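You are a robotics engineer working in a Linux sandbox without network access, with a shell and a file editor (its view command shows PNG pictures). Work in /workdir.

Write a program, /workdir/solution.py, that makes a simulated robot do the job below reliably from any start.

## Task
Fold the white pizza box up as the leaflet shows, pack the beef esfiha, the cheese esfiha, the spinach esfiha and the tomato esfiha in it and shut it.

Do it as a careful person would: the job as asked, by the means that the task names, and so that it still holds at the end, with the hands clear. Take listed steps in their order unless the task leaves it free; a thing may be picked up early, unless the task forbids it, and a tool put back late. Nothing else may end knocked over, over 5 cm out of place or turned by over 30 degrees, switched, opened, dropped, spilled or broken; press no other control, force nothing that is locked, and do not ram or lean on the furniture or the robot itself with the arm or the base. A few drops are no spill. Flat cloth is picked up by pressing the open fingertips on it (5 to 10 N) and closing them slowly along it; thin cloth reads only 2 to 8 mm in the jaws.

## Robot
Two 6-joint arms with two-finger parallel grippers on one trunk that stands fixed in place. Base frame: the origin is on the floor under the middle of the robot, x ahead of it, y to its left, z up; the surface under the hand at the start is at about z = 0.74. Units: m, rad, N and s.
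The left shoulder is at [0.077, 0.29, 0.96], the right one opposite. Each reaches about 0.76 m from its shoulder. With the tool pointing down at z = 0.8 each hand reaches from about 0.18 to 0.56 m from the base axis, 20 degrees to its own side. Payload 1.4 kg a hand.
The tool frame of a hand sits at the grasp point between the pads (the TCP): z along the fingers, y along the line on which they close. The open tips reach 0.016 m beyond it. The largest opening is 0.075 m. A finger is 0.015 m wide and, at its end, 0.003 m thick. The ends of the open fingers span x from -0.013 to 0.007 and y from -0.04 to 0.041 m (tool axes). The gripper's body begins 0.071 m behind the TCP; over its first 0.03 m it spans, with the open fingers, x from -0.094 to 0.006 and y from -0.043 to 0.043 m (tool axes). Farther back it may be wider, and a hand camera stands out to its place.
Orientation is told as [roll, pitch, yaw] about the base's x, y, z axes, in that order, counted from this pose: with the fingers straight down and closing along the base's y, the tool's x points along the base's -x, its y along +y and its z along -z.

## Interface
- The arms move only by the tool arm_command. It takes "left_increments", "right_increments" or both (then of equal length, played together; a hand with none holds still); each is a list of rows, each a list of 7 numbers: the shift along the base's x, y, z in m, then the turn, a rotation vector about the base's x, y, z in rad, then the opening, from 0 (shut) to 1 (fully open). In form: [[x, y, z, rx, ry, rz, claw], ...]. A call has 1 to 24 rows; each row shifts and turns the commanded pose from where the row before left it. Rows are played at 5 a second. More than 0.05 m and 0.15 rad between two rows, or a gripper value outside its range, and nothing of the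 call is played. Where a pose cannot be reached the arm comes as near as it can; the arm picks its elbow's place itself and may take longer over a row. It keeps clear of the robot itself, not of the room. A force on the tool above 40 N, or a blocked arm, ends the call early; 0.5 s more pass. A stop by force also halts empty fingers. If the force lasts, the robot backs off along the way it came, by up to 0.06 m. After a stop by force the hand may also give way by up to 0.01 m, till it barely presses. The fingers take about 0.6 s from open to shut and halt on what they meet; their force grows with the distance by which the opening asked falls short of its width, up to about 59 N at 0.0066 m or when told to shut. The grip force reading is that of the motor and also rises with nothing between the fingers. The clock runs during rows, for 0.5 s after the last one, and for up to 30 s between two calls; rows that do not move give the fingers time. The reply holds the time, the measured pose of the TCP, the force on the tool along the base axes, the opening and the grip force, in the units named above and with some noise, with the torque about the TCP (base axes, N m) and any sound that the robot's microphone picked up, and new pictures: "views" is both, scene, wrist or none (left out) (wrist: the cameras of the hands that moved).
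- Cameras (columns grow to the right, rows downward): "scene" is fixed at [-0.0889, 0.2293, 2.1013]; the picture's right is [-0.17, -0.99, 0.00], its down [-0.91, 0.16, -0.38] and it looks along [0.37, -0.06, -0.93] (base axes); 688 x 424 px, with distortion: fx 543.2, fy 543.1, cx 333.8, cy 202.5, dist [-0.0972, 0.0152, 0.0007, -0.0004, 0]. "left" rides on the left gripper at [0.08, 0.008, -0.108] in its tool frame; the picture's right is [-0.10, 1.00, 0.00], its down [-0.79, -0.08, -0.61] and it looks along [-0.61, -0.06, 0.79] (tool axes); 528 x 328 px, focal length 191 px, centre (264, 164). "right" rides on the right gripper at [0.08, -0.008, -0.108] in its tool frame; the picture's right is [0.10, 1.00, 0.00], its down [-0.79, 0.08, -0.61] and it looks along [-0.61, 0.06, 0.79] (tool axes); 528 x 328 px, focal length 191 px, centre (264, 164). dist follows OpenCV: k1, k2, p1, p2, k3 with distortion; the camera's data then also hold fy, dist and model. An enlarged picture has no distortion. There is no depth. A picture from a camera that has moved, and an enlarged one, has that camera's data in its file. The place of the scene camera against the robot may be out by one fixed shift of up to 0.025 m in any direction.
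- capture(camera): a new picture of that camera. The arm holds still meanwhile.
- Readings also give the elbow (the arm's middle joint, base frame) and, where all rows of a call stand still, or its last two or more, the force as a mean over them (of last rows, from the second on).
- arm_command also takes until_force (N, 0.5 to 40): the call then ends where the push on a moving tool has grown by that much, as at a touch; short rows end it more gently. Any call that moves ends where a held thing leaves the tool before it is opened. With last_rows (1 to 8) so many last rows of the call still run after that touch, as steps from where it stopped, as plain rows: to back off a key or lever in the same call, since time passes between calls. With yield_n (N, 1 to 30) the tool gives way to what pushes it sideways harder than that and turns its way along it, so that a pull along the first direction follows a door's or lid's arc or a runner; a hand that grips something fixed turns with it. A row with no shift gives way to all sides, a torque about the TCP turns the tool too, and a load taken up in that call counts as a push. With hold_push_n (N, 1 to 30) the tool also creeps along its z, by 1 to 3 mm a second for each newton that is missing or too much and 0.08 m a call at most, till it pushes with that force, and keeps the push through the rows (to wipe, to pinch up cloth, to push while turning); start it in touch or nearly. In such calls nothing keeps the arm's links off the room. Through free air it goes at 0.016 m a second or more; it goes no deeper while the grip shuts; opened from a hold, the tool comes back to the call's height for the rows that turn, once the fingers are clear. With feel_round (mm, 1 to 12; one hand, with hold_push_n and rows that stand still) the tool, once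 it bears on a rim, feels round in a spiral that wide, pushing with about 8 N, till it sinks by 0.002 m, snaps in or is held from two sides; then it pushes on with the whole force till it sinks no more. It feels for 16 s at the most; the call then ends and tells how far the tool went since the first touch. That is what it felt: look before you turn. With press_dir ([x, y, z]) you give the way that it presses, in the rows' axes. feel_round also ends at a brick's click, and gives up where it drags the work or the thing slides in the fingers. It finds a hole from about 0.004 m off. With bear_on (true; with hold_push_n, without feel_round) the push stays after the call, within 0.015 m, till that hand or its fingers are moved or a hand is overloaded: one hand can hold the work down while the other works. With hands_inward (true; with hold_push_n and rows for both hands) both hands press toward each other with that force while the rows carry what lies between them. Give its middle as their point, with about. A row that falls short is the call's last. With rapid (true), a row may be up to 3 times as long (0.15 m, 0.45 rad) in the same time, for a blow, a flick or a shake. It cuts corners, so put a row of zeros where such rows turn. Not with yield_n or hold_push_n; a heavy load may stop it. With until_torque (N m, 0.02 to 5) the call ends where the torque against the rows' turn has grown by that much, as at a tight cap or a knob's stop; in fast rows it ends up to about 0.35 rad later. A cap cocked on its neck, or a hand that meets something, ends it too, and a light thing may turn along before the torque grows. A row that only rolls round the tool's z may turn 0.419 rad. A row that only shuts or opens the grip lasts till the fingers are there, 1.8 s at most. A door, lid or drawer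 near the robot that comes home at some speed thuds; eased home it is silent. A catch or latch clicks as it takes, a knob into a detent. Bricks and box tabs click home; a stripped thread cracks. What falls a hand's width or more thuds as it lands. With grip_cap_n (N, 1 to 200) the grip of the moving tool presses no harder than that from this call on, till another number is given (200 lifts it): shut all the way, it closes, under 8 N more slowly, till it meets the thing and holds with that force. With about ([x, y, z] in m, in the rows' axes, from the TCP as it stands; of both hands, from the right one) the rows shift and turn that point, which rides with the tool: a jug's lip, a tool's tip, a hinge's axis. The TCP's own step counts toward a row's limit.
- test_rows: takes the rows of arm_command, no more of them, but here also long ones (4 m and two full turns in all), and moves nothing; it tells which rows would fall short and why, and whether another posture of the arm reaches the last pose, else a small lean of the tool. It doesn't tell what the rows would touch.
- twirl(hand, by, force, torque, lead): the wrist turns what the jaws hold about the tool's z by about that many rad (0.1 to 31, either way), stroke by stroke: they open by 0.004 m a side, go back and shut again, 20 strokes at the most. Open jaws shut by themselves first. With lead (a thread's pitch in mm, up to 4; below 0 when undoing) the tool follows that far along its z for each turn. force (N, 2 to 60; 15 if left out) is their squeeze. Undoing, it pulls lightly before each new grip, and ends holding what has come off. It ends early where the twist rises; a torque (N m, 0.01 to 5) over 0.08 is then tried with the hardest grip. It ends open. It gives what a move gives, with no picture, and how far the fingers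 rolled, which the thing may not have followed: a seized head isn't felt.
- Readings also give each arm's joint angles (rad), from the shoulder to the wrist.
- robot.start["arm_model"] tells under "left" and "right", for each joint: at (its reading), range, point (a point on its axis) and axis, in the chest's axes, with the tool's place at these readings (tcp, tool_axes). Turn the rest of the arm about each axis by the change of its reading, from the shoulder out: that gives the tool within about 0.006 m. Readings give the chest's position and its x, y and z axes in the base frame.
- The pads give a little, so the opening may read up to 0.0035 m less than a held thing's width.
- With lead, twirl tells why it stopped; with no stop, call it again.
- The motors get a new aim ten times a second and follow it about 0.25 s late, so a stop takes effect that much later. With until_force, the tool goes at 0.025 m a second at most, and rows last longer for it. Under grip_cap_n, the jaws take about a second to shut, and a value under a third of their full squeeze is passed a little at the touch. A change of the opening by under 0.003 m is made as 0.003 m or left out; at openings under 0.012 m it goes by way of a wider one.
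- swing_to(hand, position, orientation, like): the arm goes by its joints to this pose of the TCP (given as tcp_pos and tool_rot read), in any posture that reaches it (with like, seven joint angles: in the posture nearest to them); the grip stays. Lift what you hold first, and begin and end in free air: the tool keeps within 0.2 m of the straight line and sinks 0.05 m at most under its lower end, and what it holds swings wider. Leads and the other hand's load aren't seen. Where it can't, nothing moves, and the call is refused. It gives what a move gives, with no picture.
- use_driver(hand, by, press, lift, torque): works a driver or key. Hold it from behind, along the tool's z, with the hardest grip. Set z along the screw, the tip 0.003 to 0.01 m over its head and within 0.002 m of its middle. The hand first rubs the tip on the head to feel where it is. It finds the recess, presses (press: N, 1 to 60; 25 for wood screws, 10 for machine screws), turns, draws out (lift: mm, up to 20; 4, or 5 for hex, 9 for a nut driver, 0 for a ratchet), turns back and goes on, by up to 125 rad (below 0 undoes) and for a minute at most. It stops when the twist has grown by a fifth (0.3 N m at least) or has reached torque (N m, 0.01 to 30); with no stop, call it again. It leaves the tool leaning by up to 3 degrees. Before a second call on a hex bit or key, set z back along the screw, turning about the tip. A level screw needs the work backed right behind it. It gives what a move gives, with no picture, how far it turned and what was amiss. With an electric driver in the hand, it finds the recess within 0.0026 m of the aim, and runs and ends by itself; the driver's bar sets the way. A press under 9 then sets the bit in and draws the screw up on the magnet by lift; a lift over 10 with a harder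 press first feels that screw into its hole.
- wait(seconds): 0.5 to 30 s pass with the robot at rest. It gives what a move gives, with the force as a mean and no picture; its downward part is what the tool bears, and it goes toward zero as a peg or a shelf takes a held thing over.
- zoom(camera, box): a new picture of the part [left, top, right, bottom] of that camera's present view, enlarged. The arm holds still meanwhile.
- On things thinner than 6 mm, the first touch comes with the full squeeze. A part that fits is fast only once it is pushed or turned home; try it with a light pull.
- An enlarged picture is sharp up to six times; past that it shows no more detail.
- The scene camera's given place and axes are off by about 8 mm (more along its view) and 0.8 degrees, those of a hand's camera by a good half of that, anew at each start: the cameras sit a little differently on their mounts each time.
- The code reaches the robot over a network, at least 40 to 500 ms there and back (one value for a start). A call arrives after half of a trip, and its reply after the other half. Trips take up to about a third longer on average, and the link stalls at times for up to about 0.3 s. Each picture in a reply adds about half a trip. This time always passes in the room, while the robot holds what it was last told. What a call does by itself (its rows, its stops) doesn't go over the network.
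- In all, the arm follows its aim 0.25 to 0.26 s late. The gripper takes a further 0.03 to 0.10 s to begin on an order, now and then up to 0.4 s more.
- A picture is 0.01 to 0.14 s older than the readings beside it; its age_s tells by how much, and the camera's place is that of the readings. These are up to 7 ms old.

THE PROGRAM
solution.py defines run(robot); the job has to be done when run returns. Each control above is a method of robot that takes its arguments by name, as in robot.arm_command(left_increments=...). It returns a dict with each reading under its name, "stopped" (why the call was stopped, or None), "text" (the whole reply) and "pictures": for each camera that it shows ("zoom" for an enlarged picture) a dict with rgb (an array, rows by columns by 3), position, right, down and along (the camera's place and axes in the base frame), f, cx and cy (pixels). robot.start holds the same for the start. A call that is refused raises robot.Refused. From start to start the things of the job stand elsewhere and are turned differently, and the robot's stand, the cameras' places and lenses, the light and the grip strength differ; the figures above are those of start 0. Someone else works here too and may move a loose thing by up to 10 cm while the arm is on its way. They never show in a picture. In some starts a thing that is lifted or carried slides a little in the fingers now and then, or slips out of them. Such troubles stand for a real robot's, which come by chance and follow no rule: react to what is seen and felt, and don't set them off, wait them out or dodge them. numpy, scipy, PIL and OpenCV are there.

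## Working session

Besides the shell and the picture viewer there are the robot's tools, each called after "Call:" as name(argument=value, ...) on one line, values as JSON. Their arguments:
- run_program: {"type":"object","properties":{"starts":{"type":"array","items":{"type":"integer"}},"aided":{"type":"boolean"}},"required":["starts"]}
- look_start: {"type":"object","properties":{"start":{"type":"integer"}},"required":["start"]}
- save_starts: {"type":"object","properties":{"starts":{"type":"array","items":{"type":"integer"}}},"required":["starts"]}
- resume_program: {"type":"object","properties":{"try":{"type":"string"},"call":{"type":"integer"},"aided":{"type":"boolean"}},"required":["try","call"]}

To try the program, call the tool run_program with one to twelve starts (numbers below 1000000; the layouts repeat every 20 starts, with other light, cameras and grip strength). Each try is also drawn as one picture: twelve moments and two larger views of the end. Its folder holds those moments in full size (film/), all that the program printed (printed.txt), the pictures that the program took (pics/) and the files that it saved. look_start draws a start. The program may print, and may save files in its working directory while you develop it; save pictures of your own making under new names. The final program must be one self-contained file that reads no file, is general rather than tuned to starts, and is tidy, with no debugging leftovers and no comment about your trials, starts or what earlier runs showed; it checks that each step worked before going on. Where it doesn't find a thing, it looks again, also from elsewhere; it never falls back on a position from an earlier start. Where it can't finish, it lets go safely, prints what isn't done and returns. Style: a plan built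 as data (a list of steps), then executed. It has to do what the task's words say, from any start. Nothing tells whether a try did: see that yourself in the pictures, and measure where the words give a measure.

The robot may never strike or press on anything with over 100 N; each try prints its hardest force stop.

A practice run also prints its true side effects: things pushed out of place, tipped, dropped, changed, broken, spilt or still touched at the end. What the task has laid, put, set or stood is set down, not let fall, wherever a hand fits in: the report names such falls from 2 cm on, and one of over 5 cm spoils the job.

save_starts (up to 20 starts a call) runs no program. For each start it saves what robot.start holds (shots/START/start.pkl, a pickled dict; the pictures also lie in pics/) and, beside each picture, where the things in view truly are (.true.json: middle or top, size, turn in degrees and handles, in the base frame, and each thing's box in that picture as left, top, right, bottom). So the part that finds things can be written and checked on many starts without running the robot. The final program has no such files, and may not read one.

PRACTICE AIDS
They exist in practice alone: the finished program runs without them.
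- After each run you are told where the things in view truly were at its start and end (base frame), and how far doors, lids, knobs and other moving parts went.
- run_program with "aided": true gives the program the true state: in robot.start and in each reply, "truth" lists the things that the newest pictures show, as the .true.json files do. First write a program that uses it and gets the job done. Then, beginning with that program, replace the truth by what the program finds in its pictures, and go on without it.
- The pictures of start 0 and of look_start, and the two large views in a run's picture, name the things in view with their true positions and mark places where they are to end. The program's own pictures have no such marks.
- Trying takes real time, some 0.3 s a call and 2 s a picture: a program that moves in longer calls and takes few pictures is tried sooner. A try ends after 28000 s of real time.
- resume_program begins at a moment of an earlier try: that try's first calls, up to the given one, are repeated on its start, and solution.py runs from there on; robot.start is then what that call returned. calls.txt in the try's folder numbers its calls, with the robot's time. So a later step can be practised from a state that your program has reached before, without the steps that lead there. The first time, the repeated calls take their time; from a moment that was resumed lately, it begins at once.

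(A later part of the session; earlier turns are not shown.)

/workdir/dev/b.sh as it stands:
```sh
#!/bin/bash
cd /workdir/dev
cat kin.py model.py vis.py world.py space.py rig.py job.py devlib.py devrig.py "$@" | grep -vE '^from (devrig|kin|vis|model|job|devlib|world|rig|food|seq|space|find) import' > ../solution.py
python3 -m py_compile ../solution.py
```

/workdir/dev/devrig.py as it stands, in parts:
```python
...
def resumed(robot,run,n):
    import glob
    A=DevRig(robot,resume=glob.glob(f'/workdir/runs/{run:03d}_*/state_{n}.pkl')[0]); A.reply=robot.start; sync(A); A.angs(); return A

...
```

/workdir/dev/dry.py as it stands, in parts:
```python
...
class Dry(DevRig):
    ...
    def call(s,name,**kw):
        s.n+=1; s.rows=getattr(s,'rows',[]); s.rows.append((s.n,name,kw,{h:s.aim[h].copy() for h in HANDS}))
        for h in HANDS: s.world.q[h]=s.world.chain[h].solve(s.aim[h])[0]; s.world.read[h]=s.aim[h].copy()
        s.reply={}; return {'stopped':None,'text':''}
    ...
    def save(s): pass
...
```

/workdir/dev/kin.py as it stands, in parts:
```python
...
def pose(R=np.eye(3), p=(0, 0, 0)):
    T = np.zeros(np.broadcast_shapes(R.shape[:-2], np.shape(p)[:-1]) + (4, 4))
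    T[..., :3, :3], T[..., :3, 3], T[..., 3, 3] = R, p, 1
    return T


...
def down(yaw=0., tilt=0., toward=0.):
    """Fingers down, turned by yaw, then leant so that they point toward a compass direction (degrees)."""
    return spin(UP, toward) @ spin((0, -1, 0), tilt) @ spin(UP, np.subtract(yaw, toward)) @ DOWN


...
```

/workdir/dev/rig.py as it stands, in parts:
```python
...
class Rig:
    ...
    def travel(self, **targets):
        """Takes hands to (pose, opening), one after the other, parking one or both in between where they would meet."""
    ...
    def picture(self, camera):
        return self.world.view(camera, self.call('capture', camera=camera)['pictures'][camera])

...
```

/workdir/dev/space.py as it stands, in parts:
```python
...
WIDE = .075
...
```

View /tmp/a.png

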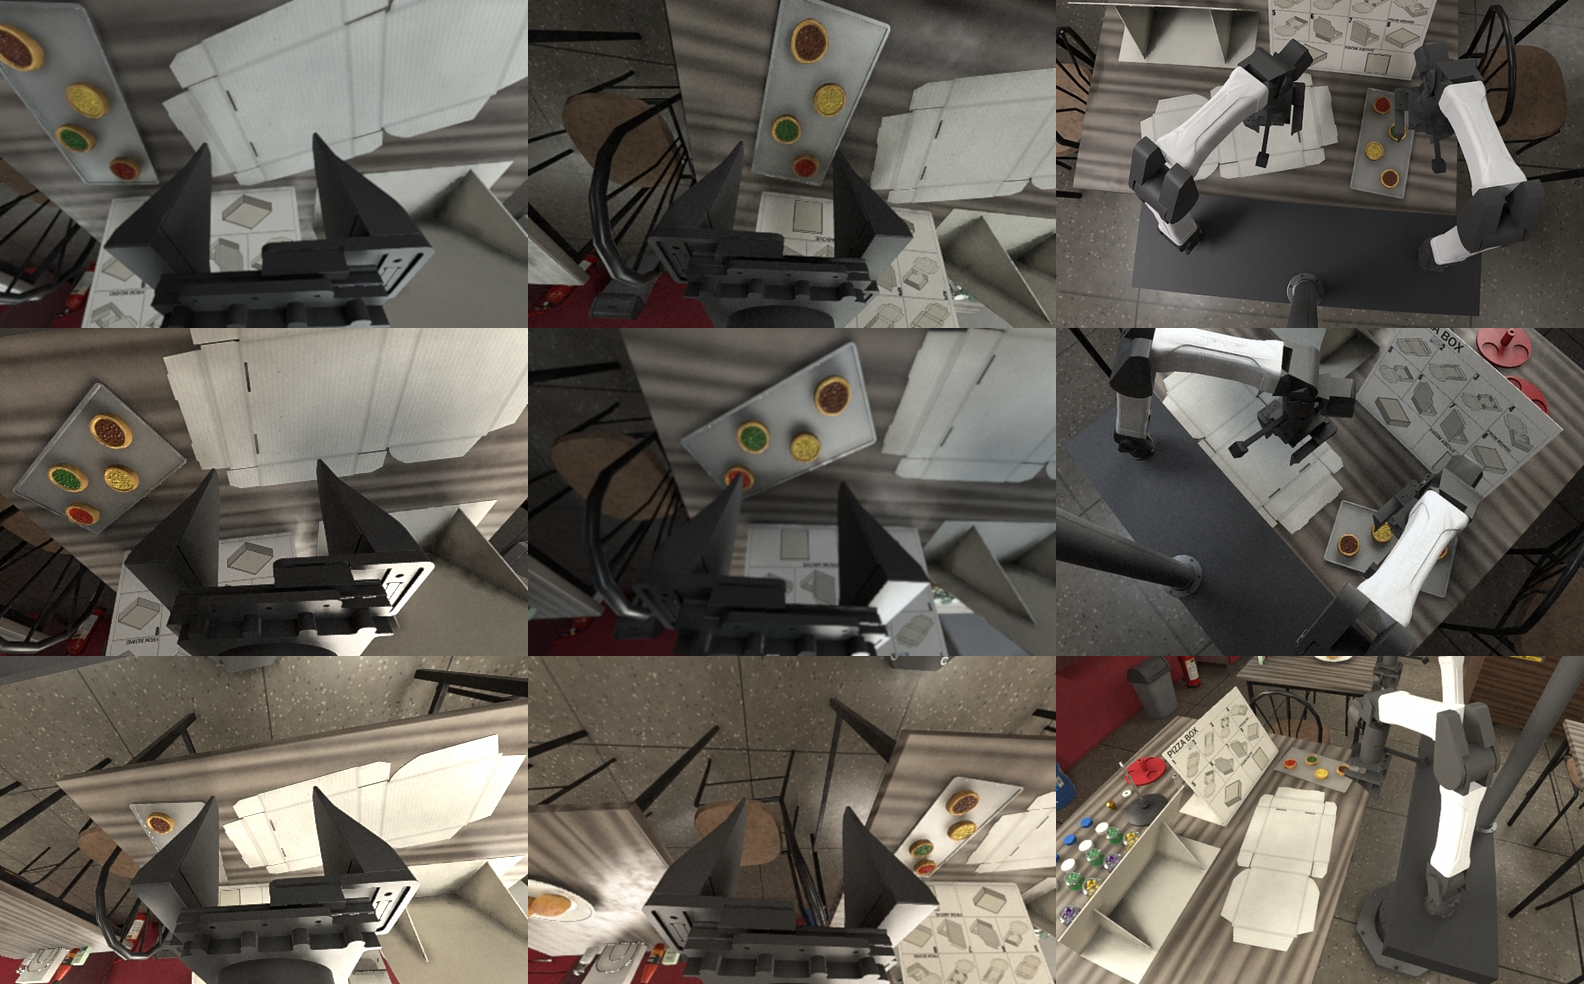

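```bash
cd /workdir/dev; cat > e19.py <<'E'
def run(robot):
    A=resumed(robot,8,28); W=A.world; views=[]
    try:
        for h,p,R in (('left',(.33,.45,1.0),down(0,55,0)),('left',(.38,.15,1.03),down(20,55,20)),('left',(.42,.62,1.0),down(-50,55,-50)),('left',(.33,.25,1.05),down(0,25,0)),('left',(.3,.25,1.05),down(0,-12,0)),('right',(.33,-.35,1.0),down(25,55,25)),('right',(.35,-.1,1.05),down(0,30,0))):
            try: A.travel(**{h:(pose(R,p),WIDE)})
            except Trouble as e: print(h,p,e); continue
            A.call('wait',seconds=.5); v=A.picture(h); views.append((v.rgb,v.T,v.f,v.c)); cv2.imwrite(f'v{len(views)-1}.png',v.rgb[...,::-1])
        pickle.dump(views,open('views.pkl','wb'))
    finally: A.save()
E
./b.sh e19.py
```

```text
(no output)
```

Call:
resume_program(try="008_start17", call=28, aided=true)

```text
start 17: the program ran to its end; ended at 64 s after 15 calls; force stops 0; side effects: none; picture: runs/053_start17/film.png
truly, at the start (base frame, m): white pizza box middle [0.381, 0.153, 0.741], turned 14.0 degrees; beef esfiha middle [0.253, -0.211, 0.752], turned -97.0 degrees; white pizza box inside top [0.381, 0.155, 0.743], turned 14.0 degrees; cheese esfiha middle [0.327, -0.163, 0.752], turned -27.0 degrees; spinach esfiha middle [0.388, -0.227, 0.752], turned 43.0 degrees; tomato esfiha middle [0.462, -0.179, 0.752], turned 113.0 degrees; esfiha tray middle [0.358, -0.195, 0.744], turned -97.0 degrees; white pizza box left side middle [0.269, 0.125, 0.741], turned to 0.0 degrees (shut 90.0, open 0.0); white pizza box left front ear middle [0.299, 0.006, 0.741], turned to -0.0 degrees (shut 90.0, open 0.0); white pizza box front wall middle [0.41, 0.036, 0.741], turned to -0.0 degrees (shut 90.0, open 0.0); white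 pizza box wall top middle [0.417, 0.009, 0.741], turned to -0.0 degrees (shut 90.0, open 0.0); white pizza box inner wall middle [0.424, -0.017, 0.741], turned to 0.0 degrees (shut 90.0, open 0.0); white pizza box left back ear middle [0.24, 0.242, 0.741], turned to 0.0 degrees (shut 90.0, open 0.0); white pizza box back wall middle [0.352, 0.27, 0.741], turned to -0.0 degrees (shut 90.0, open 0.0); white pizza box right side middle [0.494, 0.181, 0.741], turned to 0.0 degrees (shut 90.0, open 0.0); white pizza box right front ear middle [0.523, 0.062, 0.741], turned to -0.0 degrees (shut 90.0, open 0.0)
truly, at the end (base frame, m): white pizza box middle [0.381, 0.153, 0.741], turned 14.0 degrees; beef esfiha middle [0.253, -0.211, 0.752], turned -97.0 degrees; white pizza box inside top [0.381, 0.155, 0.743], turned 14.0 degrees; cheese esfiha middle [0.327, -0.163, 0.752], turned -27.0 degrees; spinach esfiha middle [0.388, -0.227, 0.752], turned 43.0 degrees; tomato esfiha middle [0.462, -0.179, 0.752], turned 113.0 degrees; white pizza box back wall middle [0.352, 0.27, 0.741], turned to -0.0 degrees (shut 90.0, open 0.0); esfiha tray middle [0.358, -0.195, 0.744], turned -97.0 degrees; white pizza box left back ear middle [0.24, 0.242, 0.741], turned to 0.0 degrees (shut 90.0, open 0.0); white pizza box inner wall middle [0.424, -0.017, 0.741], turned to 0.0 degrees (shut 90.0, open 0.0); white pizza box left front ear middle [0.299, 0.006, 0.741], turned to -0.0 degrees (shut 90.0, open 0.0); white pizza box wall top middle [0.417, 0.009, 0.741], turned to -0.0 degrees (shut 90.0, open 0.0); white pizza box lid middle [0.325, 0.382, 0.741], turned to 0.0 degrees (shut 90.0, open 0.0); white pizza box front wall middle [0.41, 0.036, 0.741], turned to -0.0 degrees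 (shut 90.0, open 0.0); white pizza box right back ear middle [0.465, 0.298, 0.741], turned to 0.0 degrees (shut 90.0, open 0.0); white pizza box left side middle [0.269, 0.125, 0.741], turned to 0.0 degrees (shut 90.0, open 0.0)
truly, parts that move: white pizza box left side turns from 90 (shut) to 0 (open) degrees: 0 at the start, 0 to 0 on the way, 0 at the end; white pizza box left front ear turns from 90 (shut) to 0 (open) degrees: -0 at the start, -0 to -0 on the way, -0 at the end; white pizza box front wall turns from 90 (shut) to 0 (open) degrees: -0 at the start, -0 to -0 on the way, -0 at the end; white pizza box wall top turns from 90 (shut) to 0 (open) degrees: -0 at the start, -0 to -0 on the way, -0 at the end; white pizza box inner wall turns from 90 (shut) to 0 (open) degrees: 0 at the start, 0 to 0 on the way, 0 at the end; white pizza box left back ear turns from 90 (shut) to 0 (open) degrees: 0 at the start, 0 to 0 on the way, 0 at the end; white pizza box back wall turns from 90 (shut) to 0 (open) degrees: -0 at the start, -0 to -0 on the way, -0 at the end; white pizza box right side turns from 90 (shut) to 0 (open) degrees: 0 at the start, 0 to 0 on the way, 0 at the end
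left (0.42, 0.62, 1.0) no clear way for the hands
left (0.3, 0.25, 1.05) no clear way for the hands
```

```bash
cd /workdir/dev; ls; wc -l *.py | tail -50; cat b.sh; cat e19.py
```

```text
b.sh
ba.py
ba2.py
build.sh
devlib.py
devrig.py
dry.py
e1.py
e10.py
e11.py
e12.py
e13.py
e14.py
e15.py
e16.py
e17.py
e18.py
e19.py
e2.py
e3.py
e4.py
e5.py
e6.py
e7.py
e8.py
e9.py
job.py
job_rock.py
job_twistwing.py
kin.py
lg.py
model.py
mont.py
mot.py
rig.py
space.py
t1.py
t10.py
t11.py
t12.py
t13.py
t14.py
t15.py
t16.py
t17.py
t18.py
t19.py
t2.py
t20.py
t21.py
t22.py
t23.py
t24.py
t25.py
t26.py
t27.py
t28.py
t29.py
t3.py
t30.py
t31.py
t32.py
t33.py
t4.py
t5.py
t6.py
t7.py
t8.py
t9.py
vis.py
world.py
    13 e6.py
    28 e7.py
    41 e8.py
    21 e9.py
   356 job.py
   257 job_rock.py
   349 job_twistwing.py
   130 kin.py
     6 lg.py
    53 model.py
     9 mont.py
    69 mot.py
   154 rig.py
    95 space.py
    18 t1.py
    19 t10.py
     9 t11.py
    17 t12.py
    12 t13.py
    10 t14.py
    48 t15.py
    48 t16.py
    11 t17.py
    15 t18.py
    14 t19.py
    19 t2.py
    14 t20.py
    12 t21.py
     7 t22.py
    12 t23.py
    12 t24.py
    15 t25.py
    67 t26.py
    16 t27.py
    44 t28.py
    13 t29.py
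    26 t3.py
    22 t30.py
    15 t31.py
    13 t32.py
     3 t33.py
    17 t4.py
    24 t5.py
    38 t6.py
    23 t7.py
    10 t8.py
    33 t9.py
   237 vis.py
   168 world.py
  3129 total
#!/bin/bash
cd /workdir/dev
cat kin.py model.py vis.py world.py space.py rig.py job.py devlib.py devrig.py "$@" | grep -vE '^from (devrig|kin|vis|model|job|devlib|world|rig|food|seq|space|find) import' > ../solution.py
python3 -m py_compile ../solution.py
def run(robot):
    A=resumed(robot,8,28); W=A.world; views=[]
    try:
        for h,p,R in (('left',(.33,.45,1.0),down(0,55,0)),('left',(.38,.15,1.03),down(20,55,20)),('left',(.42,.62,1.0),down(-50,55,-50)),('left',(.33,.25,1.05),down(0,25,0)),('left',(.3,.25,1.05),down(0,-12,0)),('right',(.33,-.35,1.0),down(25,55,25)),('right',(.35,-.1,1.05),down(0,30,0))):
            try: A.travel(**{h:(pose(R,p),WIDE)})
            except Trouble as e: print(h,p,e); continue
            A.call('wait',seconds=.5); v=A.picture(h); views.append((v.rgb,v.T,v.f,v.c)); cv2.imwrite(f'v{len(views)-1}.png',v.rgb[...,::-1])
        pickle.dump(views,open('views.pkl','wb'))
    finally: A.save()
```

```bash
cd /workdir/dev; cat space.py rig.py
```

```text
from world import *

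TIP = vec(0, 0, .016)
WIDE = .075
# Balls (link, x, y, z, radius in mm) that stand for an upright arm and its hand; those off the middle plane come in pairs.
BALLS = [(1, 0, 0, 0, 56), (1, 0, 0, 90, 42), (1, 0, 0, 180, 42), (2, -1, 0, 270, 71), (2, -51, 0, 351, 42), (2, -55, 0, 448, 35),
         (2, -59, 0, 509, 50), (3, -122, 0, 558, 34), (3, -125, 0, 592, 33), (3, -139, 15, 579, 19), (4, -64, 0, 573, 32), (4, -63, 0, 595, 33),
         (5, -42, 0, -95, 26), (5, -45, 32, -70, 20), (5, -90, 57, -59, 6), (5, 0, 57, -61, 8), (5, -95, 12, -82, 6), (5, 86, 0, -120, 16),
         (5, 41, 0, -114, 8), (6, -53, 23, -51, 7), (6, -20, 6, -30, 12), (6, -1, 3, 0, 10)]
BALLS = np.array([(j, x, s * y, z, r) for j, x, y, z, r in BALLS for s in ((1, -1) if y else (1,))]) / (1, 1000, 1000, 1000, 1000)
LINK, RADIUS = BALLS[:, 0].astype(int), BALLS[:, 4]
PLATFORM = vec(-.3, -.424, .798), vec(.139, .424, .85), .024


def other(h):
    return HANDS[h == 'left']


def hand_points(opening, step=.011):
    """Points on the skin of a hand, in tool coordinates."""
    pts = []
    for part in hand_shapes(opening):
        for a, b, c in part[ConvexHull(part).simplices]:
            n = int(max(np.linalg.norm(e) for e in (a - b, b - c, c - a)) / step) + 1
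            pts += [a + (b - a) * i / n + (c - a) * j / n for i in range(n + 1) for j in range(n + 1 - i)]
    pts = np.array(pts)
    return pts[np.unique(np.round(pts / step), axis=0, return_index=True)[1]]


def _card_points(step=.005):
    pts = {}
    for name, (_, _, _, outline) in PANELS.items():
        lo, hi = outline.min(0) + 1e-4, outline.max(0) - 1e-4
        flat = grid(*[np.linspace(a, b, int((b - a) / step) + 2) for a, b in zip(lo, hi)], [0])
        pts[name] = flat[inside(outline, flat)]
    return pts


CARD_POINTS = _card_points()


def card_cloud(base, angles, leave=()):
    poses = panel_poses(base, angles)
    return np.vstack([apply(poses[k], pts) for k, pts in CARD_POINTS.items() if k not in leave])


class Stance:
    """An arm at some true tool poses (or true joint angles): how much room it has there, in m."""

    def __init__(self, world, h, T=None, opening=0., q=None):
        ch = world.chain[h]
        q, spare = ch.solve(T) if q is None else (q, np.inf)
        told = world.command_for(h, q)
        self.q, self.T, self.opening = q, ch.forward(q), opening
        limits = .1 * np.minimum(told - ch.range[:, 0], ch.range[:, 1] - told).min(-1)
        self.reach = np.minimum(np.minimum(spare, ch.solve(ch.forward(told))[1]), limits)
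        F = ch.frames(np.stack([q, told]))
        links = [f @ inv(upright) @ pose(p=ch.stack[1]) for f, upright in zip(F, ch.upright[:5])] + [F[5] @ ch.tool] * 2
        balls = BALLS[:, 1:4] + np.outer((LINK == 6) * np.sign(BALLS[:, 2]), (0, opening / 2, 0))
        self.balls = np.concatenate([apply(link, balls[LINK == j]) for j, link in enumerate(links)], -2)
        wrist, r = self.balls[..., LINK > 2, :], RADIUS[LINK > 2]
        platform = np.linalg.norm(wrist - np.clip(wrist, *PLATFORM[:2]), axis=-1) - PLATFORM[2]
        shoulder = np.linalg.norm(wrist[..., None, :] - self.balls[..., None, :2, :], axis=-1) - RADIUS[:2]
        pedestal = np.linalg.norm(wrist - np.clip(wrist, ch.points[0] * (1, 1, 0) + UP * .87, ch.points[0] * (1, 1, 0) + UP), axis=-1) - .048
        self.body = (np.minimum(np.minimum(platform, pedestal), shoulder.min(-1)) - r).min((0, -1)) - .004
        self.own = np.minimum(self.reach, self.body)

    def gap_to_arm(self, arm):
        """The least gap to the other arm, over all of that arm's poses."""
        gaps = []
        for mine, theirs in zip(self.balls, arm.balls):
            b = theirs.reshape(-1, 3)
            d = np.sqrt(np.maximum(dot(mine, mine)[..., None] + dot(b, b) - 2 * mine @ b.T, 0))
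            gaps.append(((d - np.resize(RADIUS, len(b))).min(-1) - RADIUS).min(-1))
        return np.minimum(*gaps) - .005

    def gap_to_things(self, cloud, tips=.025, most=.03):
        """The least gap to a cloud of points and, but for the fingertips, to the table."""
        skin = hand_skin(round(self.opening, 3))
        pts = apply(self.T, skin)
        gap = (pts[..., skin[:, 2] < TIP[2] - tips, 2] - TABLE - CARD).min(-1)
        arm, r = self.balls[0][..., (LINK > 1) & (LINK < 5), :], RADIUS[(LINK > 1) & (LINK < 5)]
        gap = np.minimum(gap, (arm[..., 2] - r - TABLE).min(-1))
        if cloud.n:
            gap = np.minimum(gap, cloud.query(pts, distance_upper_bound=most)[0].min(-1) - .003)
            gap = np.minimum(gap, (cloud.query(arm, distance_upper_bound=.1)[0] - r).min(-1))
        return np.minimum(gap, most)


hand_skin = lru_cache(None)(hand_points)


def squeeze(gap, wanted):
    """A cost that rises as a gap falls under what is wanted, steeply once it is gone."""
    return np.maximum(1 - gap / wanted, 0) ** 2 + np.maximum(-gap, 0) * 1000
from space import *
import re

STIFFNESS = vec(165, 305, 280, 15.5, 14, 10)
FLEX = vec(.06, .06, .06, .5, .5, .5) * DEG
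NONE = vec(0, 0, 0)
PARK = {'left': pose(down(20), [.27, .45, .98]), 'right': pose(down(-20), [.27, -.42, .96])}


class Trouble(Exception):
    pass


class Rig:
    """Moves the hands to true poses and keeps the world model up to date."""

    def __init__(self, robot):
        self.robot, self.last = robot, robot.start
        self.world = World(robot.start)
        self.aim = {h: read_pose(robot.start, h) for h in HANDS}
        self.goal = {h: self.aim[h].copy() for h in HANDS}
        self.grip = dict.fromkeys(HANDS, WIDE)
        self.push = dict.fromkeys(HANDS, vec(0, 0, 0))
        self.things = np.zeros((0, 3))
        self.heard = []

    def call(self, name, **kw):
        reply = getattr(self.robot, name)(**kw)
        if 'left_tcp_pos' in reply:
            self.last = reply
            self.world.note(reply)
        self.heard += re.findall(r'click', ' '.join(re.findall(r'heard:.*', reply['text'])))
        return reply

    def rebase(self, h):
        self.aim[h], self.goal[h], self.push[h] = self.world.read[h].copy(), self.world.tool(h), vec(0, 0, 0)

    def command(self, h, T, force):
        """The pose to ask for so that the soft arm truly gets to T and there presses with its fingertips."""
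        ch = self.world.chain[h]
        true = ch.solve(T)[0]
        give = ch.jacobian(true, apply(T, TIP))[:len(force)].T @ force / STIFFNESS
        return T @ inv(ch.forward(true)) @ ch.forward(self.world.command_for(h, true) + give)

    def play(self, paths, step=.03, turn=.12, carrying=False, **kw):
        """paths: hand -> list of (true pose, opening or None, force), played together."""
        rows, leg_of = {h: [] for h in paths}, []
        for k, points in enumerate(zip(*paths.values())):
            legs = {}
            for h, (T, grip, force) in zip(paths, points):
                aim, grip = self.command(h, T, vec(*force)), self.grip[h] if grip is None else grip
                legs[h] = aim[:3, 3] - self.aim[h][:3, 3], rotvec(aim[:3, :3] @ self.aim[h][:3, :3].T), self.grip[h], grip
                self.aim[h], self.goal[h], self.grip[h], self.push[h] = aim, T, grip, vec(*force)
            n = int(max(max(np.linalg.norm(s) / step, np.linalg.norm(r) / turn) for s, r, _, _ in legs.values())) + 1
            leg_of += [k] * n
            for h, (s, r, g0, g1) in legs.items():
                rows[h] += [[*(s / n).tolist(), *(r / n).tolist(), float(np.clip((g0 + (g1 - g0) * (i + 1) / n) / WIDE, 0, 1))] for i in range(n)]
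        for i in range(0, len(leg_of), 24):
            reply = self.call('arm_command', **{h + '_increments': r[i:i + 24] for h, r in rows.items()}, **kw)
            if reply['stopped'] or 'out of reach' in reply['text']:
                why = reply['stopped'] or 'a pose is out of reach'
                at = re.search(r'row (\d+)', why)
                at = min(i + (int(at[1]) - 1 if at else 23), len(leg_of) - 1)
                for h in rows:
                    self.rebase(h)
                    self.grip[h] = rows[h][at][6] * WIDE
                if carrying or 'left the tool' not in why:
                    raise Trouble(why)
                return self.play({h: path[leg_of[at]:] for h, path in paths.items()}, step, turn, **kw)

    def go(self, h, T, grip=None, force=NONE, **kw):
        self.play({h: [(T, grip, force)]}, **kw)

    def tool(self, h):
        """The true pose of a tool, with the bending of the links under its load."""
        ch, T = self.world.chain[h], self.world.tool(h)
        J = ch.jacobian(ch.solve(T)[0], apply(T, TIP))
        bend = -J @ (FLEX * (J[:len(self.push[h])].T @ self.push[h]))
        return placed(rot(bend[3:]) @ T[:3, :3], TIP, apply(T, TIP) + bend[:3])

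    def stance(self, h, T=None, grip=None):
        return Stance(self.world, h, self.goal[h] if T is None else T, self.grip[h] if grip is None else grip)

    def cloud(self, *states, leave=()):
        """What stands up from the table: the card as it is and in these other states, and the other things."""
        W = self.world
        pts = np.vstack([card_cloud(W.base, {**W.angles, **state}, leave) for state in ({},) + states] + [self.things])
        return cKDTree(pts[pts[:, 2] > TABLE + 2 * CARD])

    def route(self, h, start, T, grip, arm):
        """Poses that lead from start to T (up, over by the joints, down) past the other arm, or None."""
        ch, cloud = self.world.chain[h], self.cloud()
        ends = []
        for end in (start, T):
            home = unit((ch.points[0] - end[:3, 3]) * (1, 1, 0))
            steps = [(0, 0)] + [(up, back) for up in (.03, .065, .11, .17, .25) for back in (0, .3, .7)]
            shifts = np.array([up * (UP + back * home) for up, back in steps])
            S = Stance(self.world, h, moved(end, shifts), grip)
            room = np.minimum(S.own, S.gap_to_arm(arm))
            if end is T and room[0] < -.006:
                return None
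            free = room > min(room[0], .003) - .003
            free[0] = S.gap_to_things(cloud, tips=-1)[0] > .02
            ends.append([(S.T[i], S.q[i], np.linalg.norm(shifts[i]) + steps[i][1] * .1, room[i]) for i in np.flatnonzero(free)])
        park = ch.solve(PARK[h])[0]
        ways = [(ca + cb + .3 * len(via), [qa] + via + [qb], min(ra, rb)) for _, qa, ca, ra in ends[0] for _, qb, cb, rb in ends[1] for via in ([], [park])]
        best = np.inf, None
        for cost, stops, room in sorted(ways, key=lambda way: way[0])[:120]:
            if cost > best[0]:
                break
            q = np.vstack([np.linspace(p, r, int((np.abs(r - p) / (.07, .07, .1, .13, .13, .14)).max()) + 2)[1:] for p, r in zip(stops, stops[1:])])
            S = Stance(self.world, h, None, grip, np.r_[stops[:1], q])
            gap = min(S.body.min(), S.gap_to_arm(arm).min())
            if gap > min(room, .005) - .003:
                things = S.gap_to_things(cloud, tips=-1).min()
                cost += squeeze(max(gap, 0), .02) * .2 + squeeze(things, .02)
                if things > .003 and cost < best[0]:
                    best = cost, list(S.T) + [T]
        return best[1]

    def travel(self, **targets):
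        """Takes hands to (pose, opening), one after the other, parking one or both in between where they would meet."""
        parks = [[]] + [[(h, (PARK[h], None)) for h in hands] for hands in (HANDS[:1], HANDS[1:], HANDS, HANDS[::-1])]
        for moves in [park + list(targets.items())[::order] for park in parks for order in (1, -1)[:len(targets)]]:
            at, grips, paths = dict(self.goal), dict(self.grip), []
            for h, (T, grip) in moves:
                grip = grips[h] if grip is None else grip
                path = self.route(h, at[h], T, max(grips[h], grip), self.stance(other(h), at[other(h)], grips[other(h)]))
                if path is None or self.push[h].any():
                    break
                paths.append({h: [(p, grip if i else None, NONE) for i, p in enumerate(path)]})
                at[h], grips[h] = T, grip
            else:
                for path in paths:
                    self.play(path, step=.049, turn=.149)
                return
        raise Trouble('no clear way for the hands')

    def picture(self, camera):
        return self.world.view(camera, self.call('capture', camera=camera)['pictures'][camera])

    def look(self, *cameras, tries=1):
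        self.call('wait', seconds=.5)
        fit = self.world.fit([self.picture(c) for c in cameras], tries)
        if fit.share > .5:
            self.world.accept(fit)
        return fit

    def in_world(self, T):
        """Poses given in the box's axes (z from the table) as poses in the base frame."""
        return moved(self.world.base, -UP * CARD / 2) @ T

    def at(self, u, v, z, R, point=TIP):
        return self.in_world(placed(R, point, vec(u, v, z)))
```

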